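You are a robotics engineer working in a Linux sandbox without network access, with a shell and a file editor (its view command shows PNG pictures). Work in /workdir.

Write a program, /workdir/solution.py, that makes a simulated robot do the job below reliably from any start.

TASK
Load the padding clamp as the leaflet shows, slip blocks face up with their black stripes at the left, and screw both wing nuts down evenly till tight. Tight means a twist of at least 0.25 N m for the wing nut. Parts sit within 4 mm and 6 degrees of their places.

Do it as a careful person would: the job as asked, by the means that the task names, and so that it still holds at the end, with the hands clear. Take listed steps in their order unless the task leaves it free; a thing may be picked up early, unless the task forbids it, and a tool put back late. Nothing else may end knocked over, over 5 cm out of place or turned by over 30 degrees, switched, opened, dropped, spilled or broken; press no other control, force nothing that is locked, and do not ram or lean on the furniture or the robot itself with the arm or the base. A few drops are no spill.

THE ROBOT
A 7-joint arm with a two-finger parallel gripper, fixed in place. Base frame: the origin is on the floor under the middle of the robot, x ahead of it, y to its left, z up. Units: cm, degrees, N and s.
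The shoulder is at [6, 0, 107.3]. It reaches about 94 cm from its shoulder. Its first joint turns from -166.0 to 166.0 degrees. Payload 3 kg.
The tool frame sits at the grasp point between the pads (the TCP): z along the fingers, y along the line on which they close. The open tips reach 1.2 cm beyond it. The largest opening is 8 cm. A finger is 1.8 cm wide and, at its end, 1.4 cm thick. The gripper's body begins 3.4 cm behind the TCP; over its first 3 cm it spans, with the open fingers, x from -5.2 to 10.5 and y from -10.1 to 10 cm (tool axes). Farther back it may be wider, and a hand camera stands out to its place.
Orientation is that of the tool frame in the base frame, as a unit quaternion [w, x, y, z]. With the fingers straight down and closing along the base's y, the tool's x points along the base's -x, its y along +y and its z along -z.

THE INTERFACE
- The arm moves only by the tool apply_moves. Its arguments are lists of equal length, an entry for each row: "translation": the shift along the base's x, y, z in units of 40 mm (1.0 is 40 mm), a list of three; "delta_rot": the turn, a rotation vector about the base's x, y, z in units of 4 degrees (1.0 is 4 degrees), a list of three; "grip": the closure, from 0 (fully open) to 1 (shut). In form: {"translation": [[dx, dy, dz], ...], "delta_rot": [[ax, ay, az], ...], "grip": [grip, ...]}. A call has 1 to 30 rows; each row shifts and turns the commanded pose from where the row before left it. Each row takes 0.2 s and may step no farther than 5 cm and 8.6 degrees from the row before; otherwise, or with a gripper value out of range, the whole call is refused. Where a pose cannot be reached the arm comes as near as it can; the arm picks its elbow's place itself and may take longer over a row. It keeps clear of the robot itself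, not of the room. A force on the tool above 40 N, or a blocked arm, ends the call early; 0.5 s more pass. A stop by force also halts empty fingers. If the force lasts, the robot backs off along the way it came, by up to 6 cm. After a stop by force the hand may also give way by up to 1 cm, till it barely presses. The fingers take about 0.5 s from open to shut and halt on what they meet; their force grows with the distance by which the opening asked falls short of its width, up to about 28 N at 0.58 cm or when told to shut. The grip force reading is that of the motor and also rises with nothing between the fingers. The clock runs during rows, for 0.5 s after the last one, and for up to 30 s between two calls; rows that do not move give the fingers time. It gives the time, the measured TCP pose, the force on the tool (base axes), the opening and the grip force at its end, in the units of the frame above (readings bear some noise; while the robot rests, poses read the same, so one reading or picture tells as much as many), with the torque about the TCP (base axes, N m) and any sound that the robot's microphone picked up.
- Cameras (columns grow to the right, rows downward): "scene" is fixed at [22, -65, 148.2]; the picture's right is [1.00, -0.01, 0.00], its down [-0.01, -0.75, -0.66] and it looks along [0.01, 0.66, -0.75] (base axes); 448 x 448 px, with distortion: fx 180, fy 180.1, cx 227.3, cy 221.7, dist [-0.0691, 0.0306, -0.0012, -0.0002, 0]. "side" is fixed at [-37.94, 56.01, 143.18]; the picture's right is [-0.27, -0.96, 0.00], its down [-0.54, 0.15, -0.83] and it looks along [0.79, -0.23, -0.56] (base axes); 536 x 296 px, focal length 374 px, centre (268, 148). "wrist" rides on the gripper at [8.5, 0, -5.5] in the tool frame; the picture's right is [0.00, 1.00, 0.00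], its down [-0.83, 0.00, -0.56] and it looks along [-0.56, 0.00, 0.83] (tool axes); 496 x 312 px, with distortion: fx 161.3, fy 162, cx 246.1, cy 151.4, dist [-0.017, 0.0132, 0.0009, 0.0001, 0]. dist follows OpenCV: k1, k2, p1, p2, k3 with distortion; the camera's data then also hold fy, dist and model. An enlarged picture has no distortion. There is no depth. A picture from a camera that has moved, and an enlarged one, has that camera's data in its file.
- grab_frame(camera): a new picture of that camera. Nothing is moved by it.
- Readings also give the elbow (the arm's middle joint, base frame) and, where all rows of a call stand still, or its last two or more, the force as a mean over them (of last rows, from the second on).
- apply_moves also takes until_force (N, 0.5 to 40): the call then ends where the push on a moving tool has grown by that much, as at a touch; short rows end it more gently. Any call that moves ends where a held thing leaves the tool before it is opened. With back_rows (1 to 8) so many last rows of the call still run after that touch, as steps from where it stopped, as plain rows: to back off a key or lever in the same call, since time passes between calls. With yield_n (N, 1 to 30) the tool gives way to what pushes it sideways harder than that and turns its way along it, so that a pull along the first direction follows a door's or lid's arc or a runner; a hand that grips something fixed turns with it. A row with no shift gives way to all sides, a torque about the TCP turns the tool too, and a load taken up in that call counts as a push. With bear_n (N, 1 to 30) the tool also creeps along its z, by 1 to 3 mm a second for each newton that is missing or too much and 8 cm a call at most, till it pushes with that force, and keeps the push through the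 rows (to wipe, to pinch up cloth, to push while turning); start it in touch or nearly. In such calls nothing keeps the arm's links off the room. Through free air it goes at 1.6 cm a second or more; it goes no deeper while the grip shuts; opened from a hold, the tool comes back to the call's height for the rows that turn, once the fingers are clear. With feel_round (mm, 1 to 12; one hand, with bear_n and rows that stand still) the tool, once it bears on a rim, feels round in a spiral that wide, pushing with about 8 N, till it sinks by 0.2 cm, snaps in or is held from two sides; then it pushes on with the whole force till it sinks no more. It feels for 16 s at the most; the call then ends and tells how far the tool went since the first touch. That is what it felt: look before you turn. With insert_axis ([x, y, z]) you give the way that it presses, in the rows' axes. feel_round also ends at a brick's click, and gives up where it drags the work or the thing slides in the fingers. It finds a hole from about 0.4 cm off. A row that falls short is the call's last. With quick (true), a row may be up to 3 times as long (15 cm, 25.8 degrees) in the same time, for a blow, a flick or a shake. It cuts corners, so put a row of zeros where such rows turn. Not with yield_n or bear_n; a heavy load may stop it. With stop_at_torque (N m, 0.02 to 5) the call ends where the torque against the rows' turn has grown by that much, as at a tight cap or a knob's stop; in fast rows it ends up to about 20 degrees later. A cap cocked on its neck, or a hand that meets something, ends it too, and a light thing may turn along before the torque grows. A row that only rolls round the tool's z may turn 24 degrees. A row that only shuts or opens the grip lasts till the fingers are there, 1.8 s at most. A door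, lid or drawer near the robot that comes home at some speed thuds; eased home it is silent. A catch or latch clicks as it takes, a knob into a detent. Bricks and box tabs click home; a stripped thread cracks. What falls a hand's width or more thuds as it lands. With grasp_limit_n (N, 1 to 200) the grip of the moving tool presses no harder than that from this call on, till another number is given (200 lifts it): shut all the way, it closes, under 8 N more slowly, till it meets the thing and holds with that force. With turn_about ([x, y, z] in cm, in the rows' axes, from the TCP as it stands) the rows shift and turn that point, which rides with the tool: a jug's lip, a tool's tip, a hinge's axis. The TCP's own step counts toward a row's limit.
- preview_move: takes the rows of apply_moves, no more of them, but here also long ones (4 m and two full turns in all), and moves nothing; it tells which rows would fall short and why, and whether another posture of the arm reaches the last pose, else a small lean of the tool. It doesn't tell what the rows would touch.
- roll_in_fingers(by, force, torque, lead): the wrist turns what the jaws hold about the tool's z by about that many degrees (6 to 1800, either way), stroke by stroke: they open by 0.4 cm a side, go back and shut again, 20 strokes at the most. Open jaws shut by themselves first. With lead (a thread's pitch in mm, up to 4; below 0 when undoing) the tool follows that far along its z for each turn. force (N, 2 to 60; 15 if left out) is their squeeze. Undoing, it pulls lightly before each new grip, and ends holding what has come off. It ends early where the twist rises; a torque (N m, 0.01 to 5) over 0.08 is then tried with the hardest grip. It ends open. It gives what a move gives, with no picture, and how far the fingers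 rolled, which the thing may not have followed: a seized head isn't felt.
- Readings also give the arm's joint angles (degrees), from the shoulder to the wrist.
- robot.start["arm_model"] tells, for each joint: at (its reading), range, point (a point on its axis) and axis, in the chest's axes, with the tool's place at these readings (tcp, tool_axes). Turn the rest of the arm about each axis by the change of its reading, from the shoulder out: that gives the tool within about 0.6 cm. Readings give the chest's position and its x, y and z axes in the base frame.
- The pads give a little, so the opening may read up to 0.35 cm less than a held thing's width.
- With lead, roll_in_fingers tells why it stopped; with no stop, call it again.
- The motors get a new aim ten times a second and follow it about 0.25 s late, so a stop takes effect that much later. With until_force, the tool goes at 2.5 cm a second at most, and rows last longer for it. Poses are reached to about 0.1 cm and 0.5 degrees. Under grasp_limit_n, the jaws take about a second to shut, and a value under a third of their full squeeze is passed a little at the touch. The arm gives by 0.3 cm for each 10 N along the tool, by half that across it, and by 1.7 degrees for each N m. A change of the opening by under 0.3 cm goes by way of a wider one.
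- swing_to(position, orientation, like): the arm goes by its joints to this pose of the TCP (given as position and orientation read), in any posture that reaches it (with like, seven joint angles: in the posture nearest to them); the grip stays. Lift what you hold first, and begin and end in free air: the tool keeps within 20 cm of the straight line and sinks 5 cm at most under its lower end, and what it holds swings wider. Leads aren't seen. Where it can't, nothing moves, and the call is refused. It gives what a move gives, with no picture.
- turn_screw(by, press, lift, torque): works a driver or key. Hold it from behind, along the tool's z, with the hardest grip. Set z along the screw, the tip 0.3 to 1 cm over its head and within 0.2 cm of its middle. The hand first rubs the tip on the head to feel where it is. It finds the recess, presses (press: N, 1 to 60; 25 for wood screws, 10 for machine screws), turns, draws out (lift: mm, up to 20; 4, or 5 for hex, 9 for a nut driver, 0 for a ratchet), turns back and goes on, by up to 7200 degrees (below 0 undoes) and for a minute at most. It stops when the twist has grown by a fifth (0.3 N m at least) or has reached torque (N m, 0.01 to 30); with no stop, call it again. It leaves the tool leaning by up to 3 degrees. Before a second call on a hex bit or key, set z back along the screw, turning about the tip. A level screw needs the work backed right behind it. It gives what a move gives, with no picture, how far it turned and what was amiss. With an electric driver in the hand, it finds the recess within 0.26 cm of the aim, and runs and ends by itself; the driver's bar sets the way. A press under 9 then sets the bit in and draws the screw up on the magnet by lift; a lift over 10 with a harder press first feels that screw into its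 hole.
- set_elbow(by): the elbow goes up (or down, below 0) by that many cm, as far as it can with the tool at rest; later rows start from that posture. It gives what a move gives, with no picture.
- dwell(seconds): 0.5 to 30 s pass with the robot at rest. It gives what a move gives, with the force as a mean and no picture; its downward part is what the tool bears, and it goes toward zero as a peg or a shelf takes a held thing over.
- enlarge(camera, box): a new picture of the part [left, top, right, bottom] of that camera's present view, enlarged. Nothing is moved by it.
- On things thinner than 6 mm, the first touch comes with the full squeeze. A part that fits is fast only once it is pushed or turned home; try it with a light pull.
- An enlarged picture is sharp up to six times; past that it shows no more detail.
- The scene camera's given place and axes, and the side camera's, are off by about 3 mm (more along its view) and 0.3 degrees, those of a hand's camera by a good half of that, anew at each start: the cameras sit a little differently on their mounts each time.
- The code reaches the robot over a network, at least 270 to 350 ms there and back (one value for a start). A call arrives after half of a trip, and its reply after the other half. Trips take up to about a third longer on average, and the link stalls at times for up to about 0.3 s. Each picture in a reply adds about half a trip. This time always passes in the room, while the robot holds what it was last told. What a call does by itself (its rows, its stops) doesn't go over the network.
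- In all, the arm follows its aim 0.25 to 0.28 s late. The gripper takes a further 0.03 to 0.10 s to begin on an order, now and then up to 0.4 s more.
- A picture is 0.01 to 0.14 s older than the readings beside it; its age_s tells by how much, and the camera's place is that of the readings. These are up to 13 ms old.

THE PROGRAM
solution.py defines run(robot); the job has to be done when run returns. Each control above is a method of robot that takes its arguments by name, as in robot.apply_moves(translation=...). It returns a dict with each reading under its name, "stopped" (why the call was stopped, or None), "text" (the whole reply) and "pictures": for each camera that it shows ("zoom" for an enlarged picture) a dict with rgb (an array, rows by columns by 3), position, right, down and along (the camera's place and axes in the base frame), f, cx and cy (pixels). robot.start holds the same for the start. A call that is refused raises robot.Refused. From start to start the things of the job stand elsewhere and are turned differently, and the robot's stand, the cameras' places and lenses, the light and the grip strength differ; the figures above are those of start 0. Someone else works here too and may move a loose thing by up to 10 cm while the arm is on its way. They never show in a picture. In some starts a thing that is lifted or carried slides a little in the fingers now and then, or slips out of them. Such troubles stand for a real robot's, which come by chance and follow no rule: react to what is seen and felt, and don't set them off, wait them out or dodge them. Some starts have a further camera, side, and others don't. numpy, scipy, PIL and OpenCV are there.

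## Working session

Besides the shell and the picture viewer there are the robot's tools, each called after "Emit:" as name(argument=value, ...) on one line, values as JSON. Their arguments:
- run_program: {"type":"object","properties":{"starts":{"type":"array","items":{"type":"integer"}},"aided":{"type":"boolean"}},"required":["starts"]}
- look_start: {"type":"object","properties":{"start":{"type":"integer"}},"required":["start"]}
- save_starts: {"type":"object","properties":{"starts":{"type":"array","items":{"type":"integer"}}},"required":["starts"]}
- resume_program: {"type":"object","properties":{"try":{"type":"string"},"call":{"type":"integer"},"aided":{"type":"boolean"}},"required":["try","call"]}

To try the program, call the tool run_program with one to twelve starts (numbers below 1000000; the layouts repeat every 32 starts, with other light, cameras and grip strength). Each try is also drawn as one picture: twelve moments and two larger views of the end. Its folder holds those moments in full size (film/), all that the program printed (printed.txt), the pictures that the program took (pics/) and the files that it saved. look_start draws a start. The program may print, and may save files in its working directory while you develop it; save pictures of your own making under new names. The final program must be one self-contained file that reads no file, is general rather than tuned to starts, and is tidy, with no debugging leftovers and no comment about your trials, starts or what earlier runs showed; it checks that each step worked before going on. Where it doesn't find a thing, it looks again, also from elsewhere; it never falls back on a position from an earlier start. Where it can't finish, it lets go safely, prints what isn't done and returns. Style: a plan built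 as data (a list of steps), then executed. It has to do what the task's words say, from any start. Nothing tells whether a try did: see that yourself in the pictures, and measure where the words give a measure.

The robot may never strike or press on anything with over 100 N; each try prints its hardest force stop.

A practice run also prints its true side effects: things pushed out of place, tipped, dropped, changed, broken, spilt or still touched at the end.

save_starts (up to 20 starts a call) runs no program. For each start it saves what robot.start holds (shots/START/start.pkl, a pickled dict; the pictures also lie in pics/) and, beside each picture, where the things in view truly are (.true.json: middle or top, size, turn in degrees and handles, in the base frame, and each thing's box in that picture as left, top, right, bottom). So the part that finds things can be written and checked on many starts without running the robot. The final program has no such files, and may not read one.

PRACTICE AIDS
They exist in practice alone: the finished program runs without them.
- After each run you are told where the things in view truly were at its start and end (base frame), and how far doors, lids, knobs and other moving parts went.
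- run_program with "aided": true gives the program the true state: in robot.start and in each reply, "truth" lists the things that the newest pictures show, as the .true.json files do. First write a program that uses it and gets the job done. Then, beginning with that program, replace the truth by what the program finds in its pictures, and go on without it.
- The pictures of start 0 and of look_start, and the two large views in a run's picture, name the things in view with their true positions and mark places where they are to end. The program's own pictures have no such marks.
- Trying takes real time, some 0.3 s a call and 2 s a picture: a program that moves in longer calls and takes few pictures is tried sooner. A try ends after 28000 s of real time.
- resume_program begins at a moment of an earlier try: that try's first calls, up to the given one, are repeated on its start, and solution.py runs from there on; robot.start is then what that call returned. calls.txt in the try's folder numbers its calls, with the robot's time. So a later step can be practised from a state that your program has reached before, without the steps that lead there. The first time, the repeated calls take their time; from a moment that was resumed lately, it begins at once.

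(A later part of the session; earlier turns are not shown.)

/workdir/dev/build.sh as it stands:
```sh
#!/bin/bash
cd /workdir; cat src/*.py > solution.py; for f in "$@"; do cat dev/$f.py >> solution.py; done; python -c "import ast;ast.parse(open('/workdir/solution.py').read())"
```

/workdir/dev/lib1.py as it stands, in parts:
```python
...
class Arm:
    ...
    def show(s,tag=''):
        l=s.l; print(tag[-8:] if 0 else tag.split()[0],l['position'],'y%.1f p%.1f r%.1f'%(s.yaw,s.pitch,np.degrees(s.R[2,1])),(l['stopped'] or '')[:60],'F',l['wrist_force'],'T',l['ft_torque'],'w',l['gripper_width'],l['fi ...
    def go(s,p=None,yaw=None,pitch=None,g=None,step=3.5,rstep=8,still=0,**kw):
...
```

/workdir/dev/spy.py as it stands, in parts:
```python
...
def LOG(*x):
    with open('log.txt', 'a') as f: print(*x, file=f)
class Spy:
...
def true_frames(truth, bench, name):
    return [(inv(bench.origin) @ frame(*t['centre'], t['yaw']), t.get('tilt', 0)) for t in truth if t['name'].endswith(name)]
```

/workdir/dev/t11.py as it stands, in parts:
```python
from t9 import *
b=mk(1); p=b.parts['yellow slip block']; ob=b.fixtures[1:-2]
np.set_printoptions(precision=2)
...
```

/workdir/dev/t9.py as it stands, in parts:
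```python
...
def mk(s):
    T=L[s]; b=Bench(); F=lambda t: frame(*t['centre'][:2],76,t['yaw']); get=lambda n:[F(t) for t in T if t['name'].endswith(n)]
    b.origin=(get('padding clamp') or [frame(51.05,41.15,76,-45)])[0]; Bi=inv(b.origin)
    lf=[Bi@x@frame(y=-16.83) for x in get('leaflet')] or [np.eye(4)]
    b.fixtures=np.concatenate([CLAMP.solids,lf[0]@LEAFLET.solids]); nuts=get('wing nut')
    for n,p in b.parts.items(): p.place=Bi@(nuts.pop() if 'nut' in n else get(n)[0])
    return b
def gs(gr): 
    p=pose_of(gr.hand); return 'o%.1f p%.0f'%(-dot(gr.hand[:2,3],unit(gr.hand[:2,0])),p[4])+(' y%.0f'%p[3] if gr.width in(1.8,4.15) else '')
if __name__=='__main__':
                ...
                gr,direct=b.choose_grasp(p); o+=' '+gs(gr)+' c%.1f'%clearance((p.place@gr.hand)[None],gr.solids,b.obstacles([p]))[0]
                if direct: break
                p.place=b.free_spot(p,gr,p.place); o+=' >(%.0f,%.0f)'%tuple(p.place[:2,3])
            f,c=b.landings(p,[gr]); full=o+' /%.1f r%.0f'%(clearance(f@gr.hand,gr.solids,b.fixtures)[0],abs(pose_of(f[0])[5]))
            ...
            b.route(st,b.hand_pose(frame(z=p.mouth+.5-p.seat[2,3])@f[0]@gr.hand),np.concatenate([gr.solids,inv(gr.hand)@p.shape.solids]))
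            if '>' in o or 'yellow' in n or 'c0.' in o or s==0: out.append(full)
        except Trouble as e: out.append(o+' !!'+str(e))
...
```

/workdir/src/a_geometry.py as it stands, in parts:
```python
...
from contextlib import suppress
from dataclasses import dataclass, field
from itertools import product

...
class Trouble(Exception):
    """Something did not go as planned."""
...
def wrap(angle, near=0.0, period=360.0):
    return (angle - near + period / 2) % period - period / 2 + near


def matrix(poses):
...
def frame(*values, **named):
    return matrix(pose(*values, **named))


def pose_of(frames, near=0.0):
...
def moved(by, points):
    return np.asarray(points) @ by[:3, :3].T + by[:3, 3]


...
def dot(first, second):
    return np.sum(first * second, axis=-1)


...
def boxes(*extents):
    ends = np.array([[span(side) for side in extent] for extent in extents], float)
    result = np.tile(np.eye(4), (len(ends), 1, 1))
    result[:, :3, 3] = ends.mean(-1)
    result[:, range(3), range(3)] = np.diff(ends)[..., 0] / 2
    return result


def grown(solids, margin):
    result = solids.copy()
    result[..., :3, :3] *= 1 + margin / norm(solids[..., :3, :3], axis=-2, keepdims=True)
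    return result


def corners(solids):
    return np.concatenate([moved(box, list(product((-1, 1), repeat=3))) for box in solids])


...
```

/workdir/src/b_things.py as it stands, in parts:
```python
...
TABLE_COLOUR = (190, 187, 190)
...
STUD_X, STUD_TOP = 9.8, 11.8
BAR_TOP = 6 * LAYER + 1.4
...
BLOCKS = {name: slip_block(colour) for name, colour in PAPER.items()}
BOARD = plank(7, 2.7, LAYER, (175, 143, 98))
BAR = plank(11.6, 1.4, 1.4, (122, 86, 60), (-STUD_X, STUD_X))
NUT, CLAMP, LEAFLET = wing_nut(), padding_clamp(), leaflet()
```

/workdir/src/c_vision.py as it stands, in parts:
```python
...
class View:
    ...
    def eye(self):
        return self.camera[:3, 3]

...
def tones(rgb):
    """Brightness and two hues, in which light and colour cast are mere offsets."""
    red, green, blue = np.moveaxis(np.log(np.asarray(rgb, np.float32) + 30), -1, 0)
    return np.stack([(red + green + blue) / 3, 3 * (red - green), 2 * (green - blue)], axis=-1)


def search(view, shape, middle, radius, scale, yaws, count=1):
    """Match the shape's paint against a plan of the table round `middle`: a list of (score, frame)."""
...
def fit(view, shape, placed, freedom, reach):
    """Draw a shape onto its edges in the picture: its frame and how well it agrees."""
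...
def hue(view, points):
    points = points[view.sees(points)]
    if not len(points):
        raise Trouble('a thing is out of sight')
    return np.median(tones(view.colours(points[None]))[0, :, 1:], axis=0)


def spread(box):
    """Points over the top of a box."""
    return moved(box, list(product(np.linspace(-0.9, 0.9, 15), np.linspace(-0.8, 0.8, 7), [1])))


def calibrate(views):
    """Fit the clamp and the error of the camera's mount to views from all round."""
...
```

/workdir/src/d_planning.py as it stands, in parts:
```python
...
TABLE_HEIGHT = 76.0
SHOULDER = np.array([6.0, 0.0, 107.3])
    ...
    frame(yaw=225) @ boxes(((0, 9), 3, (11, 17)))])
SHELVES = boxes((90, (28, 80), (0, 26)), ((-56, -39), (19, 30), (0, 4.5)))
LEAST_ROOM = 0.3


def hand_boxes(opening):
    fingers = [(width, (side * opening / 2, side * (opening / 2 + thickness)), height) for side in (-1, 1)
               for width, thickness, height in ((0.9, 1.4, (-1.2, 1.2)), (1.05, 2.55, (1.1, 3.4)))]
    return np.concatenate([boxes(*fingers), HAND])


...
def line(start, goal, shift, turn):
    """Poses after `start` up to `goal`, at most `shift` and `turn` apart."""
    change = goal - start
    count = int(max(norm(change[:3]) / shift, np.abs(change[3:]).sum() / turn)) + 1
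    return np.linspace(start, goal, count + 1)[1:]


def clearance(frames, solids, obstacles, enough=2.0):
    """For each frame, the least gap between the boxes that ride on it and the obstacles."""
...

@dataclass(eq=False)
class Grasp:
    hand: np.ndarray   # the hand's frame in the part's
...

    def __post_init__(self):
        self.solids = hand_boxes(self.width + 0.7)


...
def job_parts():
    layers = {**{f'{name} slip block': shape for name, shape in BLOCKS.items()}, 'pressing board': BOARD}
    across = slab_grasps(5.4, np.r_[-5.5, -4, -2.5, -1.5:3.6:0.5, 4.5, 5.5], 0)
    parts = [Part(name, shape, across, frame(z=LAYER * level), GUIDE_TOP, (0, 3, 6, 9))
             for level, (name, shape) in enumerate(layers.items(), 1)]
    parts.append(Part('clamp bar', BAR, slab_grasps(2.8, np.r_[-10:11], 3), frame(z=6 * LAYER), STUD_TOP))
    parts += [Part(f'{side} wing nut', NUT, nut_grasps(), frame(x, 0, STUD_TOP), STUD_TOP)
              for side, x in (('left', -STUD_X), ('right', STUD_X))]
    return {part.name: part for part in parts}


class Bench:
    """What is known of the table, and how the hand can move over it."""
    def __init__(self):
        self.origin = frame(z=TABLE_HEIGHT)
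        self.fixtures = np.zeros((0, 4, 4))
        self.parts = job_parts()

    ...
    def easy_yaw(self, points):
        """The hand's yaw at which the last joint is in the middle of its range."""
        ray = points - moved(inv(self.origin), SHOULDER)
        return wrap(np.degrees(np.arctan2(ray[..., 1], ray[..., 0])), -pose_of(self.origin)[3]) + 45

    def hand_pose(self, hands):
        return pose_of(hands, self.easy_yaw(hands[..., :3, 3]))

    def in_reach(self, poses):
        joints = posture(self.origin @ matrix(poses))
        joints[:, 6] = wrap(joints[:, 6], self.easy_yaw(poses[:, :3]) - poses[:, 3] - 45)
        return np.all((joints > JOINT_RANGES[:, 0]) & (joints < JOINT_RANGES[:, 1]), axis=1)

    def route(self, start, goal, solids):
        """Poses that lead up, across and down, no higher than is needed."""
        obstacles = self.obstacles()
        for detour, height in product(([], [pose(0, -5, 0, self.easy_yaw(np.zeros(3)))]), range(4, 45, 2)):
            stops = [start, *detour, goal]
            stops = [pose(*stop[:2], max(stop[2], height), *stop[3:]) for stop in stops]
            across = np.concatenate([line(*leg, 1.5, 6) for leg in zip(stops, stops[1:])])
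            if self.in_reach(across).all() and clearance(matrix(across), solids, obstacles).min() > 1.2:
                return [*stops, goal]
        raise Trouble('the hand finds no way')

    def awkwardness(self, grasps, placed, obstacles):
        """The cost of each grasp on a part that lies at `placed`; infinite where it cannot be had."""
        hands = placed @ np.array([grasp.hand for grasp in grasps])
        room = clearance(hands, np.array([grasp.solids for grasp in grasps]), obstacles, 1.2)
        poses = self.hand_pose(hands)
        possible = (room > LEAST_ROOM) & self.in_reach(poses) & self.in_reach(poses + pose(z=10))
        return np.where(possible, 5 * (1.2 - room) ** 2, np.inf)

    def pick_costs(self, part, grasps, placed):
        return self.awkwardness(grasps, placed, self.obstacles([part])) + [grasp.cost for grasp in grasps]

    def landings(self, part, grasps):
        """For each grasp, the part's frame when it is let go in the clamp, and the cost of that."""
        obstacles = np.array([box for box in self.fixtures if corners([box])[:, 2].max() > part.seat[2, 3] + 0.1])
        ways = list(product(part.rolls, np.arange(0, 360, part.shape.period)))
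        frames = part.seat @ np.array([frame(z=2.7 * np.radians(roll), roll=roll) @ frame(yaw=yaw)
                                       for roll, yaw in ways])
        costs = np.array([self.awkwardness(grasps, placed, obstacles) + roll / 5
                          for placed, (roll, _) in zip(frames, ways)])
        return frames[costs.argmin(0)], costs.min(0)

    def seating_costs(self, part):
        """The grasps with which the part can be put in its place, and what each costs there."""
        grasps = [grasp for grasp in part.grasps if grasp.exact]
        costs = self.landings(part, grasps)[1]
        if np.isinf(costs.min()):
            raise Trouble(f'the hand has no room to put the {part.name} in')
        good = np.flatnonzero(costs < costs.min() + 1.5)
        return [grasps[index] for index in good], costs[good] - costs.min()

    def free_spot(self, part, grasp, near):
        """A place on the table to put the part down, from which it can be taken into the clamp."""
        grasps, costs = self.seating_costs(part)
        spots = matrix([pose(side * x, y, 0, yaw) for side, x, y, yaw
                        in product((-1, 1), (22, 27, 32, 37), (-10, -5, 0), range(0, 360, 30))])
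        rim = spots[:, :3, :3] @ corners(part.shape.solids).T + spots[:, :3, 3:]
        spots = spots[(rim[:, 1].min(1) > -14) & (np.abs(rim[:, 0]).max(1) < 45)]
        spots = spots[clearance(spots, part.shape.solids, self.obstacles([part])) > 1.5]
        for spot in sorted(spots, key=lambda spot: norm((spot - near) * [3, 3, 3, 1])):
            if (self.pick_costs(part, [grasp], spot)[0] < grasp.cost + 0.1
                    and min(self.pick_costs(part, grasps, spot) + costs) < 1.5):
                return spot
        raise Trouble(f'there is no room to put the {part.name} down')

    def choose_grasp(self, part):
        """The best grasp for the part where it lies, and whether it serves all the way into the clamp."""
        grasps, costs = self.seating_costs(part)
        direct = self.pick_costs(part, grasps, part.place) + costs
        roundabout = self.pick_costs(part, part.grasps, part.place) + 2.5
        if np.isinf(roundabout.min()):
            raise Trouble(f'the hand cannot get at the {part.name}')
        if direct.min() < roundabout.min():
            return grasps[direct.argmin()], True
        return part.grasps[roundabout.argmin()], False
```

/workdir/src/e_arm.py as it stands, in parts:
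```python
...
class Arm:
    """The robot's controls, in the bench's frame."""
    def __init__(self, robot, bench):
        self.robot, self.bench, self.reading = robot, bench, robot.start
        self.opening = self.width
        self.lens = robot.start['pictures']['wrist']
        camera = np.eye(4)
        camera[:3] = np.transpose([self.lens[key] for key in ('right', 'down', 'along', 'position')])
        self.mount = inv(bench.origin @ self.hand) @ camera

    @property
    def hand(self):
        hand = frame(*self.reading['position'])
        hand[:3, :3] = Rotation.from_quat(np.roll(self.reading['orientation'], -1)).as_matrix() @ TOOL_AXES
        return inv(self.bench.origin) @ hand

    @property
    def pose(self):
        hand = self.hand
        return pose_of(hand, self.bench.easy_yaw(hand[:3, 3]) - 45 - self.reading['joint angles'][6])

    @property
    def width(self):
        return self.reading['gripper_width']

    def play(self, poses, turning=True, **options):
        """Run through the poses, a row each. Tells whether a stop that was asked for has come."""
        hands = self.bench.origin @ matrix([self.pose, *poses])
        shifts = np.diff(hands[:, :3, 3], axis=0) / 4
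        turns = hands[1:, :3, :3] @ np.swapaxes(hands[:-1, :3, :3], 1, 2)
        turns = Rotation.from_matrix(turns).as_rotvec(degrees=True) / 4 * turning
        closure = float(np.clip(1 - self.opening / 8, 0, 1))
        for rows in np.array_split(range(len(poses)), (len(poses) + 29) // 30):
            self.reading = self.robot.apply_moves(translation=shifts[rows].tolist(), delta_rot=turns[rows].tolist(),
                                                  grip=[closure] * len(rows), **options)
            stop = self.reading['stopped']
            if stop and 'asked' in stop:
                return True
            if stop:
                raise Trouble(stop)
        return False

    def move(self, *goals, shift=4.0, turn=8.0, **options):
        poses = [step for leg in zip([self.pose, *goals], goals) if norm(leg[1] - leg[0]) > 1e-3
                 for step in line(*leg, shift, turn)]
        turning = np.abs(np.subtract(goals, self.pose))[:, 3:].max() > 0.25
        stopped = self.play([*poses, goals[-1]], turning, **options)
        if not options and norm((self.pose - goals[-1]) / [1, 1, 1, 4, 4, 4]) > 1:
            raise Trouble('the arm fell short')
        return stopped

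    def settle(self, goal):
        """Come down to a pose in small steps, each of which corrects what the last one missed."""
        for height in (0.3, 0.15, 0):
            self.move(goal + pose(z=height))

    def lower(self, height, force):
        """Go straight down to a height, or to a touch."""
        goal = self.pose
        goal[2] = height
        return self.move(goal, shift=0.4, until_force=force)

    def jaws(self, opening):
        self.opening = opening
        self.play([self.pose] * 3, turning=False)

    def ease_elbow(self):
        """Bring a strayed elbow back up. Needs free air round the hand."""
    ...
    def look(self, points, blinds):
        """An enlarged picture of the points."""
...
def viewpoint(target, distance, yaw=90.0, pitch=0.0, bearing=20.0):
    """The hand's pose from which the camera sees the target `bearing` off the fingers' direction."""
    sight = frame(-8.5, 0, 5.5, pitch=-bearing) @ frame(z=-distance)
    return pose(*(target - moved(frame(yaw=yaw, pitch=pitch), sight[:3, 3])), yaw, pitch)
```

```bash
cd /workdir && python - <<'E'
p='src/d_planning.py'; s=open(p).read()
s=s.replace("SHELVES = boxes((90, (28, 80), (0, 26)), ((-56, -39), (19, 30), (0, 4.5)))\nLEAST_ROOM = 0.3\n","BACK_OF_TABLE = boxes((90, (30.5, 80), (0, 26)), ((-56, -39.5), (19.5, 31), (0, 4.5)))\nLEAST_ROOM = 0.3\nJAW_PLAY = 0.8\n")
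s=s.replace("SHELVES","BACK_OF_TABLE")
s=s.replace("def hand_boxes(opening):","@cache\ndef hand_boxes(opening):")
a=s.index("    def __post_init__"); b=s.index("@dataclass(eq=False)\nclass Part")
s=s[:a]+'''    @property
    def solids(self):
        return hand_boxes(self.width + JAW_PLAY)


def pinch(width, offset, yaw, pitch, roll=0.0):
    """The hand's frame on a part, with the open finger tips just above the part's underside."""
    hand = frame(offset, 0, 1.3, yaw, pitch, roll)
    lowest = corners(hand @ hand_boxes(width + JAW_PLAY)[:2])[:, 2].min()
    return hand @ frame(z=(0.18 - lowest) / hand[2, 2])


def slab_grasps(width, offsets, ideal):
    """Grasps across a slab, each at an offset from its middle towards the camera."""
    return [Grasp(pinch(width, -side * offset, 90 - side * 90, pitch), width,
                  abs(offset - ideal) / 5 + abs(pitch - 12) / 30, -1.5 <= offset - ideal <= 3.5 and 0 <= pitch <= 32)
            for side, offset, pitch in product((-1, 1), offsets, (-20, -10, 0, 6, 12, 16, 20, 24, 28, 32, 42))]


def nut_grasps():
    """Grasps on the hub, on both wing tips and on one wing; a leaning one serves only to fetch the nut."""
    ways = [(1.8, 0, skew, abs(skew) / 20, 9) for skew in range(-45, 46, 15)]
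    ways += [(4.1, 0, 90 + skew, 0.4 + abs(skew) / 10, 10) for skew in (-15, -7, 0, 7, 15)]
    ways += [(0.6 + abs(skew) / 25, offset, skew, 1.2 + abs(skew) / 20, 18)
             for offset, skew in product((-1.9, 1.9), (-20, 0, 20))]
    leans = list(product(range(-25, 51, 5), (0, -5, 5, -9, 9, -13, 13, -17, 17, -21, 21)))
    return [Grasp(pinch(width, offset, side + yaw, pitch, roll), width,
                  cost + abs(pitch) / 20 + (roll / fair_roll) ** 2, cost < 1 and pitch == roll == 0)
            for (width, offset, yaw, cost, fair_roll), side, (pitch, roll) in product(ways, (0, 180), leans)]


'''+s[b:]
s=s.replace("np.r_[-5.5, -4, -2.5, -1.5:3.6:0.5, 4.5, 5.5], 0)\n","np.r_[-6:-2, -1.5:3.6:0.25, 4:7], 0)\n    round_nut = nut_grasps()\n")
s=s.replace("NUT, nut_grasps(), frame","NUT, round_nut, frame").replace("np.r_[-10:11], 3)","np.r_[-10.8, -10:11, 10.8], 3)")
a=s.index("    def route"); b=s.index("    def awkwardness")
s=s[:a]+'''    def route(self, start, goal, solids):
        """Poses that lead up, across and down, no higher than is needed."""
        obstacles, front = self.obstacles(), pose(y=-12)
        middle = pose(0, -8, 0, self.easy_yaw(np.zeros(3)))
        detours = [], [start + front], [goal + front], [middle], [start + front, middle], [middle, goal + front]
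        for lift, detour in product(np.arange(0.6, 40, 2), detours):
            height = min(start[2], goal[2] - 0.6) + lift
            stops = [pose(*stop[:2], max(stop[2], height), *stop[3:]) for stop in (start, *detour, goal)]
            across = np.concatenate([stops[:1], *(line(*leg, 1.5, 6) for leg in zip(stops, stops[1:]))])
            if not self.in_reach(across[min(3, len(across) - 1):]).all():
                continue
            room = clearance(matrix(across), solids, obstacles)
            widening = 0.1 * np.arange(len(room)) - 0.15
            if np.all(room > np.clip(np.minimum(room[0] + widening, room[-1] + widening[::-1]), 0.15, 1.5)):
                return [*stops, goal]
        raise Trouble('the hand finds no way')

'''+s[b:]
s=s.replace("self.in_reach(poses + pose(z=10))","self.in_reach(poses + pose(z=7))").replace("frame(z=2.7 * np.radians(roll)","frame(z=3.5 * np.radians(roll)").replace("costs.min() + 1.5)","costs.min() + 2)")
open(p,'w').write(s)
p='src/a_geometry.py'; s=open(p).read()
s=s.replace("from itertools","from functools import cache\nfrom itertools")
open(p,'w').write(s)
p='src/d_planning.py'; s=open(p).read()
s=s.replace('''    fingers = [(width, (side * opening / 2, side * (opening / 2 + thickness)), height) for side in (-1, 1)
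               for width, thickness, height in ((0.9, 1.4, (-1.2, 1.2)), (1.05, 2.55, (1.1, 3.4)))]''','''    """Both finger tips, both finger roots, the gripper's body and all that rides on it."""
    fingers = [(width, (side * opening / 2, side * (opening / 2 + thickness)), height)
               for width, thickness, height in ((0.9, 1.4, (-1.2, 1.2)), (1.05, 2.55, (1.1, 3.4)))
               for side in (-1, 1)]''')
open(p,'w').write(s)
p='src/e_arm.py'; s=open(p).read()
s=s.replace('''        poses = [step for leg in zip([self.pose, *goals], goals) if norm(leg[1] - leg[0]) > 1e-3
                 for step in line(*leg, shift, turn)]
        turning = np.abs(np.subtract(goals, self.pose))[:, 3:].max() > 0.25
        stopped = self.play([*poses, goals[-1]], turning, **options)
''','''        """Go in straight lines, with a short rest at each goal so that no corner is cut."""
        poses = [self.pose]
        for goal in goals:
            if goal is goals[-1] or norm(goal - poses[-1]) > 0.1:
                poses += [*line(poses[-1], goal, shift, turn), goal, goal]
        turning = np.ptp(poses, axis=0)[3:].max() > 0.25
        stopped = self.play(poses[1:-1], turning, **options)
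''')
open(p,'w').write(s)
E
cat > src/f_job.py <<'E'


# ---------------------------------------------------------------- the job

STATIONS = [(0, 2, 0), (31, 2, 0), (-31, 2, 0), (-38, 14, 0), (-16, -4, 0), (16, -4, 0), (38, 14, 0)]
ON_TABLE, IN_JAWS, ANYHOW = pose(2, 2, 0, 15), pose(1, 0.1, 0.5, 1, 8, 1), pose(1, 1, 0.5, 8, 4, 4)
THREAD_PITCH = 0.125
FORK, FORK_OPEN, FORK_LAG, FORK_HEIGHT = 1.9, 5.6, 40.0, 12.5
FREE_RUN = 360 * ((STUD_TOP - BAR_TOP) / THREAD_PITCH - 1.5)
SNUG, TIGHT = 0.12, 0.5


@dataclass
class Screw:
    """A wing nut on its stud."""
    nut: Part
    wings: float          # their yaw
    turned: float         # since the nut met the stud
    drag: float = 0.0     # the twist under which it last ran
    tight: bool = False


class Job:
    def __init__(self, robot):
        self.bench = Bench()
        self.arm = Arm(robot, self.bench)
        self.parts = self.bench.parts
        self.table_hue = None
        self.held = self.grasp = None
        self.screws = {}

    def go(self, goal):
        solids = hand_boxes(max(self.arm.width, self.arm.opening))
        if self.held:
            solids = np.concatenate([solids, inv(self.grasp.hand) @ self.held.shape.solids])
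        self.arm.move(*self.bench.route(self.arm.pose, goal, solids))

    def look_at(self, shape, placed, border=1.5):
        there = [part for part in self.parts.values()
                 if part.place is not None and norm((part.place - placed)[:3, 3]) < 1]
        return self.arm.look(corners(placed @ grown(shape.solids, border)), self.bench.solids(there))

    def look_over(self, station):
        self.go(viewpoint(station, 46))
        self.arm.ease_elbow()
        return self.arm.look(corners(frame(*station) @ boxes((24, 23, 0))), self.bench.solids())

    # finding things

    def find_clamp(self):
        arm, bench = self.arm, self.bench
        for azimuth in (35, 0, 70, -35, 100, -70):
            bench.origin = frame(z=TABLE_HEIGHT)
            station = pose(*moved(frame(SHOULDER[0], yaw=azimuth), [42, 0, 42]), azimuth)
            arm.move(pose(*arm.pose[:2], 42, *arm.pose[3:]), station)
            ground = matrix(station) @ frame(12, 0, -42)
            view = arm.look(corners(ground @ boxes((30, 44, 0))), NOTHING)
            guesses = [guess for _, guess in search(view, CLAMP, ground[:3, 3], 50, 1.5, range(0, 180, 5), 8)]
            placed, agrees = best_fit(view, CLAMP, guesses, ON_TABLE, 2.5)
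            with suppress(Trouble):
                if agrees > 0.55:
                    return self.face_clamp(placed)
        raise Trouble('the clamp and its leaflet are not in sight')

    def face_clamp(self, placed):
        """Take the clamp's frame for the bench's, and make sure of it from the front."""
        arm, bench = self.arm, self.bench
        bench.origin = bench.origin @ placed @ frame(yaw=180 * (inv(placed)[1, 3] > 0))
        station = bench.hand_pose(matrix(viewpoint(STATIONS[0], 46)))
        if not bench.in_reach(station[None])[0]:
            raise Trouble('the clamp is out of reach')
        arm.move(station)
        view = arm.look(corners(boxes((26, (-16, 26), 0))), NOTHING)
        clamp, clamp_agrees = fit(view, CLAMP, np.eye(4), ON_TABLE, 1.5)
        view.blinds = np.concatenate([view.blinds, clamp @ CLAMP.solids])
        guesses = [clamp @ frame(x) for x in np.arange(-9, 10, 1.5)]
        card, card_agrees = best_fit(view, LEAFLET, guesses, pose(2, 1, 0, 3), 1.2)
        if min(clamp_agrees, card_agrees) < 0.6:
            raise Trouble('that is not the clamp with its leaflet')
        self.table_hue = hue(view, spread(boxes((25, (-15, 5), 0))[0]))
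        bench.origin = bench.origin @ clamp
        bench.fixtures = np.concatenate([CLAMP.solids, inv(clamp) @ card @ LEAFLET.solids])

    def measure_clamp(self):
        views = []
        for sight in ((26, 90, -15), (25, 0, 20), (24, 90, 15, 15), (25, 180, 20), (24, 250, 10, 15)):
            self.go(viewpoint((0, 0, 3), *sight))
            views.append(self.arm.look(corners(grown(CLAMP.solids, 1)), NOTHING))
        placed, mount, agrees = calibrate(views)
        if agrees < 0.45:
            raise Trouble('the views of the clamp do not agree')
        self.bench.origin, self.arm.mount = self.bench.origin @ placed, self.arm.mount @ mount

    def resembles(self, view, shape, placed, agrees):
        if shape is NUT:
            return agrees > 0.4
        if agrees < 0.6:
            return False
        expected = self.table_hue + (tones(shape.paint[1][1]) - tones(TABLE_COLOUR))[1:]
        return norm(hue(view, spread(placed @ shape.solids[0])) - expected) < 0.28

    def confirm(self, shape, guess, freedom=ON_TABLE):
        """Look closely where a thing should be: its frame, or None."""
        view = self.look_at(shape, guess)
        placed, agrees = best_fit(view, shape, guess @ matrix(shape.twins), freedom, 0.3 if shape is NUT else 0.6)
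        if self.resembles(view, shape, placed, agrees):
            return placed @ frame(yaw=shape.period * (dot(placed[:3, 0], guess[:3, 0]) < 0))
        return None

    def recognise(self, view, shape, station):
        """Find a thing on the table: its frame, or None."""
        grid = (26, 7, [0], 3) if shape is NUT else (33, 2.5, np.arange(0, shape.period, 6), 8)
        found = search(view, shape, station, *grid)
        for score, guess in found:
            if score < max(0.48, found[0][0] - 0.15):
                break
            with suppress(Trouble):
                if shape is not NUT:
                    guess, agrees = best_fit(view, shape, guess @ matrix(shape.twins), ON_TABLE, 0.9)
                    if not self.resembles(view, shape, guess, agrees - 0.15):
                        continue
                if (placed := self.confirm(shape, guess)) is not None:
                    return placed
        return None

    def find_parts(self):
        missing = [part for part in self.parts.values() if not part.seated]
        for part in missing:
            part.place = None
        for station in STATIONS:
            view = self.look_over(station)
            for part in list(missing):
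                part.place = self.recognise(view, part.shape, station)
                if part.place is not None:
                    view.blinds = np.concatenate([view.blinds, part.place @ grown(part.shape.solids, 0.5)])
                    missing.remove(part)
            if not missing:
                return
        raise Trouble(f'the {missing[0].name} is not in sight')

    def check_seat(self, part):
        """See whether the part lies where it belongs."""
        part.place = self.confirm(part.shape, part.seat, ANYHOW)
        if part.place is not None:
            error = pose_of(inv(part.seat) @ part.place)
            part.seated = norm(error[:3]) < 0.4 and norm(error[3:]) < 5

    # handling parts

    def pick(self, part):
        """Take the part from where it lies. Tells whether the grasp serves for seating it."""
        arm, bench = self.arm, self.bench
        for _ in range(3):
            grasp, direct = bench.choose_grasp(part)
            self.go(bench.hand_pose(part.place @ grasp.hand) + pose(z=7))
            part.place = self.confirm(part.shape, part.place)
            if part.place is None:
                raise Trouble(f'the {part.name} is no longer where it was')
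            if np.isfinite(bench.pick_costs(part, [grasp], part.place)[0]):
                break
        else:
            raise Trouble(f'the hand cannot get at the {part.name}')
        goal = bench.hand_pose(part.place @ grasp.hand)
        arm.opening = grasp.width + JAW_PLAY
        arm.move(goal + pose(z=4))
        arm.move(goal, shift=0.4, until_force=4)
        if arm.pose[2] > goal[2] + 0.3:
            raise Trouble(f'the fingers met something above the {part.name}')
        hand = inv(part.place) @ arm.hand
        arm.jaws(0)
        if arm.width < 0.15 or (abs(arm.width - grasp.width) > 0.4 and (direct or part.shape is not NUT)):
            raise Trouble(f'the fingers missed the {part.name}')
        self.held, self.grasp, part.place = part, replace(grasp, hand=hand), None
        return direct

    def let_go(self):
        arm = self.arm
        if self.held:
            self.held.place = arm.hand @ inv(self.grasp.hand)
        arm.jaws(max(arm.width, self.grasp.width if self.held else 0) + JAW_PLAY)
        self.held = None
        arm.move(arm.pose + pose(z=max(6, 14 - arm.pose[2]) if norm(arm.pose[:2]) < 12 else 6))
        arm.jaws(8)

    def put_down(self, height):
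        part, bench = self.held, self.bench
        spot = bench.free_spot(part, self.grasp, self.arm.hand @ inv(self.grasp.hand))
        goal = bench.hand_pose(spot @ self.grasp.hand)
        self.go(goal + pose(z=height))
        self.arm.lower(goal[2] - 0.1, 3)
        self.let_go()
        part.place = spot

    def fetch(self, part):
        """Take the part so that it can be seated, by way of a free spot where need be."""
        if abs(self.arm.reading['joint angles'][2]) > 20:
            self.go(viewpoint(STATIONS[0], 46))
            self.arm.ease_elbow()
        for _ in range(3):
            if self.pick(part):
                return
            self.put_down(0.6)
        raise Trouble(f'no good hold on the {part.name}')

    def gauge_hold(self):
        """See how the part sits in the fingers."""
        part, hand = self.held, self.arm.hand
        expected = hand @ inv(self.grasp.hand)
        view = self.look_at(part.shape, expected)
        slides = [pose(x, pitch=pitch) for x, pitch in product((0, -0.8, 0.8), (0, -10, 10))]
        placed, agrees = best_fit(view, part.shape, hand @ matrix(slides) @ inv(self.grasp.hand), IN_JAWS, 0.5)
        if agrees < 0.5:
            raise Trouble(f'the {part.name} does not sit in the fingers as it should')
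        self.grasp.hand = inv(placed) @ hand

    def insert(self):
        """Let the held slab down into the clamp."""
        arm, bench, part = self.arm, self.bench, self.held
        for force in (6, 6, 10, 10):
            (landing,), _ = bench.landings(part, [self.grasp])
            mouth = frame(z=part.mouth, yaw=pose_of(landing)[3])
            self.go(bench.hand_pose(mouth @ self.grasp.hand) + pose(z=2))
            self.gauge_hold()
            (landing,), (cost,) = bench.landings(part, [self.grasp], [pose_of(mouth)[3]])
            if np.isinf(cost):
                raise Trouble(f'the {part.name} has slid too far in the fingers')
            entry, end = (bench.hand_pose(placed @ self.grasp.hand) for placed in (mouth, landing))
            arm.settle(entry + pose(z=0.5))
            arm.move(entry - pose(z=0.8), end - pose(z=0.1), shift=0.4, turn=1, until_force=force)
            if arm.pose[2] < end[2] + 0.3:
                return
        raise Trouble(f'the {part.name} does not go in')

    def lay_in(self, name):
        part = self.parts[name]
        if part.place is None:
            self.go(viewpoint(part.seat[:3, 3], 24, 90, 15, 15))
            self.check_seat(part)
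            if part.seated:
                return
            self.find_parts()
        self.fetch(part)
        self.insert()
        self.let_go()
        self.check_seat(part)
        if not part.seated:
            raise Trouble(f'the {name} does not lie in its place')

    # the wing nuts

    def start_nut(self, name):
        arm, nut = self.arm, self.parts[name]
        if nut.place is None:
            self.find_parts()
        self.fetch(nut)
        hold = pose_of(self.grasp.hand)
        start = pose(*nut.seat[:3, 3], self.bench.easy_yaw(nut.seat[:3, 3]) + 135) + pose(z=hold[2])
        self.go(start + pose(z=2))
        arm.settle(start + pose(z=1))
        if not arm.lower(start[2] - 0.6, 4):
            raise Trouble(f'the {name} did not meet its stud')
        arm.move(arm.pose - pose(yaw=270), turn=10, bear_n=4, stop_at_torque=0.25)
        end = arm.pose
        if not arm.move(end + pose(z=0.8), shift=0.1, until_force=4):
            raise Trouble(f'the {name} did not take the thread')
        self.screws[name] = Screw(nut, end[3] - hold[3], start[3] - end[3])
        nut.seated, nut.place, self.held = True, nut.seat, None
        arm.jaws(FORK_OPEN)

    def fork(self, screw):
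        """Set the fingers on either side of the hub, where a turn of the hand drives the wings."""
        arm, stud = self.arm, screw.nut.seat[:3, 3]
        for skew in (15, 105):
            start = pose(*stud[:2], FORK_HEIGHT, wrap(screw.wings - skew, self.bench.easy_yaw(stud) + 50, 180))
            if norm((start - arm.pose)[:3]) > 1:
                arm.opening = FORK_OPEN
                self.go(start + pose(z=4.5))
                arm.move(start + pose(z=0.5), shift=0.5, until_force=5)
            else:
                arm.move(start + pose(z=0.3))
            arm.settle(start)
            arm.jaws(FORK)
            if arm.width < FORK + 0.5:
                return start
            arm.jaws(FORK_OPEN)
        raise Trouble(f'the fingers do not close round the {screw.nut.name}')

    def stroke(self, screw):
        """Turn a nut on: briskly while it is clear of the bar, then slowly and by feel."""
        arm, start = self.arm, self.fork(screw)
        angle, pace = (205, 8) if screw.turned < FREE_RUN else (115, 2)
        goal = pose(*start[:3], max(start[3] - angle, self.bench.easy_yaw(start[:3]) - 145))
        while not screw.tight and arm.pose[3] > goal[3] + 5:
            if arm.move(goal, turn=pace, stop_at_torque=0.25):
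                screw.tight = self.pull_up(screw)
            if not screw.tight:
                screw.drag = arm.reading['ft_torque'][2]
        screw.wings = arm.pose[3] + FORK_LAG
        screw.turned += start[3] + 15 - screw.wings
        arm.move(arm.pose + pose(yaw=15))
        arm.jaws(FORK_OPEN)

    def pull_up(self, screw):
        """Go on by a few degrees at a time. Tells whether the twist soars, as it does on a tight nut."""
        for _ in range(5):
            self.arm.move(self.arm.pose - pose(yaw=2.5))
            if self.arm.reading['ft_torque'][2] > screw.drag + TIGHT:
                return True
        return False

    def screw_down(self):
        """Always turn the nut that is behind, till both are tight."""
        while loose := [screw for screw in self.screws.values() if not screw.tight]:
            screw = min(loose, key=lambda screw: (max(screw.drag, SNUG), screw.turned))
            if screw.turned > 2 * FREE_RUN:
                raise Trouble(f'the {screw.nut.name} does not get tight')
            self.stroke(screw)

    # after trouble, and at the end

    def recover(self):
        arm, part = self.arm, self.held
        if part and abs(arm.width - self.grasp.width) < 0.5:
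            with suppress(Trouble):
                self.put_down(2)
        self.let_go()
        for part in self.parts.values():
            if not part.seated:
                part.place = None

    def withdraw(self):
        self.go(viewpoint(STATIONS[0], 46))


PLAN = [
    ('find the clamp and its leaflet', Job.find_clamp),
    ('measure the clamp', Job.measure_clamp),
    ('find the parts', Job.find_parts),
    ('lay in the yellow slip block', Job.lay_in, 'yellow slip block'),
    ('lay in the pink slip block', Job.lay_in, 'pink slip block'),
    ('lay in the white slip block', Job.lay_in, 'white slip block'),
    ('lay in the green slip block', Job.lay_in, 'green slip block'),
    ('lay on the pressing board', Job.lay_in, 'pressing board'),
    ('put the clamp bar over the studs', Job.lay_in, 'clamp bar'),
    ('start the right wing nut', Job.start_nut, 'right wing nut'),
    ('start the left wing nut', Job.start_nut, 'left wing nut'),
    ('screw both wing nuts down evenly till tight', Job.screw_down),
    ('take the hand away', Job.withdraw),
]
ATTEMPTS = 5


def attempt(job, action, *arguments):
    for _ in range(ATTEMPTS):
        try:
            action(job, *arguments)
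            return True
        except (Trouble, job.arm.robot.Refused) as trouble:
            print(f'Trouble: {trouble}')
            with suppress(Trouble, job.arm.robot.Refused):
                job.recover()
    return False


def run(robot):
    job = Job(robot)
    for index, (_, *step) in enumerate(PLAN):
        if not attempt(job, *step):
            print('Not done: ' + '; '.join(title for title, *_ in PLAN[index:]))
            return
    print('The clamp is loaded and both wing nuts are tight.')
E
python - <<'E'
p='/workdir/src/d_planning.py'; s=open(p).read()
s=s.replace("def landings(self, part, grasps):","def landings(self, part, grasps, yaws=None):").replace("product(part.rolls, np.arange(0, 360, part.shape.period))","product(part.rolls, yaws or np.arange(0, 360, part.shape.period))")
s=s.replace("self.fixtures = np.zeros((0, 4, 4))","self.fixtures = NOTHING").replace("LEAST_ROOM = 0.3","NOTHING = np.zeros((0, 4, 4))\nLEAST_ROOM = 0.3")
s=s.replace("pose(side * x, y, 0, yaw) for","pose(side * x, y, 0, pose_of(near)[3] + yaw) for")
open(p,'w').write(s)
p='/workdir/src/a_geometry.py'; s=open(p).read()
s=s.replace("import dataclass, field","import dataclass, field, replace"); open(p,'w').write(s)
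E
cat > dev/hook.py <<'E'

# ---- hooks
_run = run; _J = {}; _REC = []
_NAMES = {id(v): k + ' slip block' for k, v in BLOCKS.items()}; _NAMES.update({id(BOARD): 'pressing board', id(BAR): 'clamp bar', id(NUT): 'wing nut', id(CLAMP): 'padding clamp', id(LEAFLET): 'leaflet'})
_best_fit = best_fit
def _err(shape, placed):
    j = _J['job']; name = _NAMES[id(shape)]; h = corners(shape.solids)[:, 2].max() / 2; c = placed @ frame(z=h)
    F = true_frames(j.arm.robot.truth, j.bench, name)
    if not F: return ''
    T, tilt = min(F, key=lambda f: norm((f[0] - c)[:3, 3]))
    return 'err %s %.1f tilt %s' % ((c - T)[:3, 3], wrap(pose_of(c)[3] - pose_of(T)[3], 0, shape.period), tilt)
def best_fit(view, shape, guesses, freedom, reach):
    placed, q = _best_fit(view, shape, guesses, freedom, reach)
    who = [f.name for f in _tb.extract_stack() if f.name not in ('w', 'best_fit')][-2:]
    LOG('  fit', '/'.join(who), 'v%d' % getattr(view, 'n', -1), _NAMES[id(shape)], 'q %.2f' % q, pose_of(placed), 'd', pose_of(inv(guesses[0]) @ placed), _err(shape, placed))
    _REC[view.n].setdefault('fits', []).append((who, _NAMES[id(shape)], np.array(guesses), placed, q))
    return placed, q
_look = Arm.look
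def _look2(self, *a):
    v = _look(self, *a); v.n = len(_REC)
    _REC.append(dict(png=cv2.imencode('.png', v.rgb.astype(np.uint8))[1], focal=v.focal, centre=v.centre, camera=v.camera, blinds=v.blinds, truth=self.robot.truth, origin=self.bench.origin, hand=self.hand, call=self.robot.n))
    return v
Arm.look = _look2
def _wrap(cls, name, show=None):
    f = getattr(cls, name)
    def w(self, *a, **k):
        j = _J['job']; r = j.arm.robot
        try: out = f(self, *a, **k)
        except Trouble as e:
            LOG('!', name, '#%d' % r.n, e); raise
        LOG(name, '#%d t%.0f' % (r.n, r.t), j.arm.pose, 'w', j.arm.width, 'j3', j.arm.reading['joint angles'][2], show(self, out, *a) if show else ''); return out
    setattr(cls, name, w)
_wrap(Bench, 'choose_grasp', lambda s, o, p: '%s %s w%.1f c%.1f %s' % (p.name, pose_of(o[0].hand), o[0].width, o[0].cost, o[1]))
for _n in ('pick', 'insert', 'put_down', 'recover'): _wrap(Job, _n, lambda s, *a: (s.arm.reading['wrist_force'], s.arm.reading['finger_force']))
_wrap(Job, 'stroke', lambda s, o, c: '%s turned %.0f drag %.2f %s' % (c.nut.name, c.turned, c.drag, c.tight))
_wrap(Job, 'pull_up', lambda s, o, c: (s.arm.reading['ft_torque'][2], o))
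_wrap(Arm, 'lower', lambda s, o, *a: o)
_init = Job.__init__
def _init2(self, robot): _J['job'] = self; _init(self, robot)
Job.__init__ = _init2
def run(robot):
    r = Spy(robot); t0 = _time.process_time()
    try: _run(r)
    except Exception: LOG(_tb.format_exc()); print('CRASH', _tb.format_exc()[-300:])
    LOG('end', r.n, r.t, 'cpu %.0f' % (_time.process_time() - t0)); _pickle.dump(_REC, open('views.pkl', 'wb'))
E
cd dev; python - <<'E'
import re
s=open('t9.py').read()
s=s.replace("(' y%.0f'%p[3] if gr.width in(1.8,4.15) else '')","(' y%.0f r%.0f w%.1f'%(p[3],p[5],gr.width) if gr.width not in(5.4,2.8) else '')").replace("nuts=get('wing nut')","nuts=sorted(get('wing nut'),key=lambda T:-(Bi@T)[1,3])")
s=s.replace("                if direct: break\n","                gp=b.hand_pose(p.place@gr.hand); b.route(pose(0,0,16,0,12),gp+pose(z=7),hand_boxes(8))\n                if direct: break\n                sp=b.free_spot(p,gr,p.place); pl=p.place; p.place=None; o+=' h%.0f'%max(x[2] for x in b.route(gp,b.hand_pose(sp@gr.hand)+pose(z=.6),np.concatenate([gr.solids,inv(gr.hand)@p.shape.solids]))); p.place=pl\n")
s=s.replace("if '>' in o or 'yellow' in n or 'c0.' in o or s==0: out.append(full)","if '>' in o or 'yellow' in n: out.append(full if 'yellow' in n else o.split(')')[0])")
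open('t9.py','w').write(s)
E
python t9.py
```

```text
0 Y o0.4 p16 c0.7 /0.2 r0 | C o9.0 p-0 c1.5 h2 >(-27,-5 | R o0.0 p-5 y-90 r-5 w4.1 c1.2 h2 >(-27,0 2.1s
1 Y o1.1 p20 c1.0 /0.1 r3 | R o0.0 p-5 y0 r0 w1.8 c1.6 h2 >(-32,0 1.8s
2 Y o0.4 p16 c1.7 /0.1 r3 | C o9.0 p-0 c1.1 h2 >(22,-10 1.5s
3 Y o-3.1 p12 c1.5 h2 >(-22,0) o1.1 p20 c2.0 /0.1 r3 | L o-0.0 p5 y-90 r-5 w4.1 c2.0 !!the hand finds no way | R o0.2 p-15 y-83 r-5 w4.1 c1.2 h10 >(-27,0 2.2s
4 Y o0.4 p16 c1.0 /0.2 r0 | C o10.8 p-0 c1.0 h2 >(22,-10 1.4s
5 Y o-1.6 p12 c1.1 h4 >(-27,0) o1.1 p20 c1.3 /0.1 r3 | C o9.0 p-0 c1.2 h2 >(22,-10 | R o0.0 p-5 y0 r0 w1.8 c2.0 h2 >(-37,0 1.9s
6 Y o1.1 p20 c2.0 /0.1 r3 | C o10.8 p6 c1.2 h2 >(22,-10 | R o-0.0 p-0 y105 r13 w4.1 c1.0 h3 >(-32,0 1.8s
7 Y o-3.1 p12 c0.8 h6 >(-37,-5) o0.4 p16 c1.0 /0.2 r0 | R o0.0 p-5 y0 r5 w1.8 c1.4 !!the hand finds no way 1.8s
8 Y o-1.6 p16 c1.3 h2 >(-27,0) o1.1 p20 c1.2 /0.1 r3 | C o10.8 p-0 c1.7 h2 >(22,-10 | R o0.0 p-5 y90 r5 w4.1 c1.1 h22 >(-27,0 2.4s
9 Y o-1.6 p12 c1.0 !!there is no room to put the yellow slip block down | C o-11.0 p28 c1.1 h2 >(22,-10 1.7s
10 Y o0.4 p16 c2.0 /0.1 r3 | C o10.0 p-10 c1.1 h2 >(22,-10 1.7s
11 Y o1.1 p20 c2.0 /0.1 r3 | C o-10.9 p12 c1.4 h2 >(22,-5 | L o0.2 p-25 y-15 r0 w1.8 c1.2 h12 >(-22,-5 | R o-0.0 p5 y-90 r5 w4.1 c1.2 h18 >(-27,0 2.9s
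12 Y o1.1 p20 c2.0 /0.1 r3 | C o10.7 p12 c0.9 h2 >(-22,-10 | L o0.0 p-5 y0 r0 w1.8 c1.2 h2 >(-37,0 1.9s
13 Y o1.1 p20 c1.8 /0.1 r3 | C o10.8 p-0 c1.1 h2 >(22,-10 1.6s
14 Y o-5.1 p16 c1.3 h2 >(-27,0) o0.4 p16 c0.9 /0.1 r3 | C o-11.0 p24 c1.2 h10 >(22,-10 2.1s
15 Y o1.1 p20 c2.0 /0.1 r3 | C o10.8 p-0 c1.3 h2 >(22,-10 | L o0.0 p-10 y-83 r0 w4.1 c1.2 h2 >(-27,0 2.1s
16 Y o0.4 p16 c1.2 /0.1 r3 | R o0.0 p-5 y0 r9 w1.8 c1.5 !!the hand finds no way 1.7s
17 Y o1.1 p20 c0.9 /0.1 r3 | C o10.8 p6 c1.5 h2 >(22,-10 | L o0.1 p-15 y90 r0 w4.1 c1.3 h2 >(-27,0 | R !!the hand cannot get at the right wing nut 1.8s
18 Y o1.1 p20 c2.0 /0.1 r3 | C o8.0 p-0 c1.4 h2 >(22,-10 | R o0.1 p-20 y-165 r0 w1.8 c1.3 !!the hand finds no way 1.7s
19 Y o0.4 p16 c0.8 /0.1 r3 | C o10.8 p-0 c1.1 h2 >(22,-10 | R o0.1 p-15 y-180 r-0 w1.8 c2.0 h2 >(-37,0 2.0s
20 Y o-4.1 p12 c1.6 h2 >(-22,0) o0.4 p16 c0.9 /0.2 r0 | C o9.0 p6 c1.3 h2 >(-22,-10 1.8s
21 Y o0.4 p16 c2.0 /0.2 r0 | C o-10.9 p16 c1.0 h2 >(-22,-10 | L o-0.0 p10 y97 r0 w4.1 c1.0 h2 >(-22,0 2.1s
22 Y o1.1 p20 c2.0 /0.1 r3 | C o-11.0 p28 c1.1 h2 >(-22,-10 | R o-0.3 p35 y-180 r0 w1.8 c1.2 h2 >(-37,0 1.9s
23 Y o0.4 p16 c0.5 /0.1 r3 1.6s
24 Y o1.1 p20 c1.3 /0.1 r3 | C o10.8 p6 c1.1 h2 >(22,-10 | R o-1.7 p-5 y-160 r21 w1.4 c1.2 h21 >(-27,0 2.2s
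25 Y o0.4 p16 c0.7 /0.1 r3 | C o-11.0 p28 c0.8 h2 >(22,-10 | L o-0.1 p10 y-90 r-5 w4.1 c1.4 h2 >(-32,0 | R o1.6 p10 y20 r17 w1.4 c1.1 h19 >(-27,0 2.6s
26 Y o1.1 p20 c2.0 /0.1 r3 | P o1.5 p-10 c2.0 h2 >(37,0 | C o-10.9 p12 c1.3 h2 >(-22,-10 1.9s
27 Y o0.4 p16 c1.7 /0.2 r0 | C o-10.9 p16 c1.2 h2 >(22,-10 | L o-0.0 p10 y90 r0 w4.1 c1.8 h6 >(-32,0 | R o0.1 p-20 y-45 r0 w1.8 c1.1 h8 >(-27,0 2.3s
28 Y o0.4 p16 c1.3 /0.2 r0 | R o2.0 p-5 y-180 r17 w0.6 c1.1 h3 >(-27,0 1.9s
29 Y o-3.1 p12 c0.8 h2 >(-32,0) o0.4 p16 c1.3 /0.1 r3 | C o10.9 p-20 c1.1 h2 >(22,-10 | L o-0.1 p15 y0 r0 w1.8 c1.2 h2 >(-32,0 | R o-1.9 p10 y20 r5 w1.4 c0.6 h24 >(-32,0 2.6s
30 Y o1.1 p20 c2.0 /0.1 r3 | R o-0.1 p10 y0 r5 w1.8 c1.0 h18 >(-27,0 2.0s
31 Y o0.4 p16 c1.2 /0.2 r0 | C o10.8 p6 c1.4 h2 >(22,-5 1.5s
```

```bash
cd /workdir/dev && cat > t12.py <<'E'
from t9 import *
b=mk(17)
for q in b.parts.values():
    if 'nut' not in q.name: q.place=q.seat
nuts=[p for p in b.parts.values() if 'nut' in p.name]; p=max(nuts,key=lambda p:p.place[1,3]); print(pose_of(p.place), moved(inv(b.origin),SHOULDER))
ways=[(1.8,0,k) for k in range(-60,61,15)]+[(4.1,0,90+k) for k in(-15,0,15)]+[(.6+abs(k)/25,o,k) for o in(-1.9,1.9) for k in range(-45,46,15)]
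for w,o,k in ways:
    C=list(product((0,180),range(-30,56,5),range(-30,31,5)))
    H=p.place@np.array([pinch(w,o,s+k,pt,r) for s,pt,r in C]); room=np.where(b.in_reach(b.hand_pose(H)),clearance(H,hand_boxes(w+.8),b.obstacles(nuts)),-9)
    if room.max()>0: print(w,o,k,[(C[i],round(float(room[i]),1)) for i in sorted(np.flatnonzero(room>0),key=lambda i:abs(C[i][2])-5*room[i])[:4]])
E
python t12.py; ls ../runs/020_start17 ../runs/020_start17/pics | head -30; cd ..; dev/build.sh spy hook
```

```text
[-29.2  19.6   0.  106.   -0.    0. ] [  8.  -59.2  31.3]
1.8 0 -60 [((180, 50, -20), 0.3), ((180, 45, -20), 0.2), ((180, 40, -20), 0.0), ((180, 55, -25), 0.0)]
1.8 0 -15 [((180, 55, 15), 0.2), ((180, 50, 15), 0.2)]
1.8 0 0 [((180, 40, 25), 0.2), ((180, 45, 30), 0.6), ((180, 50, 30), 0.5), ((180, 55, 30), 0.4)]
1.8 0 15 [((0, -30, -30), 0.4), ((180, 30, 30), 0.4)]
1.8 0 30 [((180, 25, 15), 0.0), ((180, 20, 20), 0.2), ((180, 20, 25), 0.8), ((0, -25, -25), 0.3)]
1.8 0 45 [((180, 15, 25), 1.6), ((180, 15, 30), 2.0), ((180, 20, 25), 0.7), ((180, 20, 30), 1.0)]
4.1 0 90 [((180, -5, 25), 2.0), ((180, 0, 25), 1.4), ((0, 5, -25), 0.6), ((180, 5, 25), 0.5)]
4.1 0 105 [((0, 40, -25), 1.5), ((0, 35, -25), 1.4), ((180, -30, 25), 1.2), ((0, 30, -25), 1.2)]
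2.4 -1.9 -45 [((180, 55, 0), 0.0)]
1.2 -1.9 -15 [((180, 55, 25), 0.5), ((180, 50, 25), 0.5), ((180, 45, 25), 0.5)]
1.2 -1.9 15 [((0, -20, -25), 0.0), ((180, 20, 25), 0.0), ((180, 20, 30), 0.6), ((0, -20, -30), 0.6)]
1.7999999999999998 -1.9 30 [((180, 15, 10), 0.2), ((180, 15, 15), 0.3), ((180, 15, 20), 0.3), ((0, -15, -20), 0.1)]
2.4 -1.9 45 [((180, 10, 20), 1.4), ((180, 5, 25), 2.0), ((180, 10, 25), 1.9), ((180, 15, 20), 0.5)]
1.7999999999999998 1.9 30 [((180, 30, 20), 0.3), ((180, 30, 30), 0.4), ((0, -30, -30), 0.1)]
2.4 1.9 45 [((180, 20, 30), 1.5), ((180, 25, 25), 0.2), ((180, 25, 30), 0.4)]
../runs/020_start17:
calls.txt
film
film.png
pics
printed.txt
solution.py

../runs/020_start17/pics:
000_scene.json
000_scene.png
000_side.json
000_side.png
000_wrist.json
000_wrist.png
003_zoom.json
003_zoom.png
006_zoom.json
006_zoom.png
008_zoom.json
008_zoom.png
```

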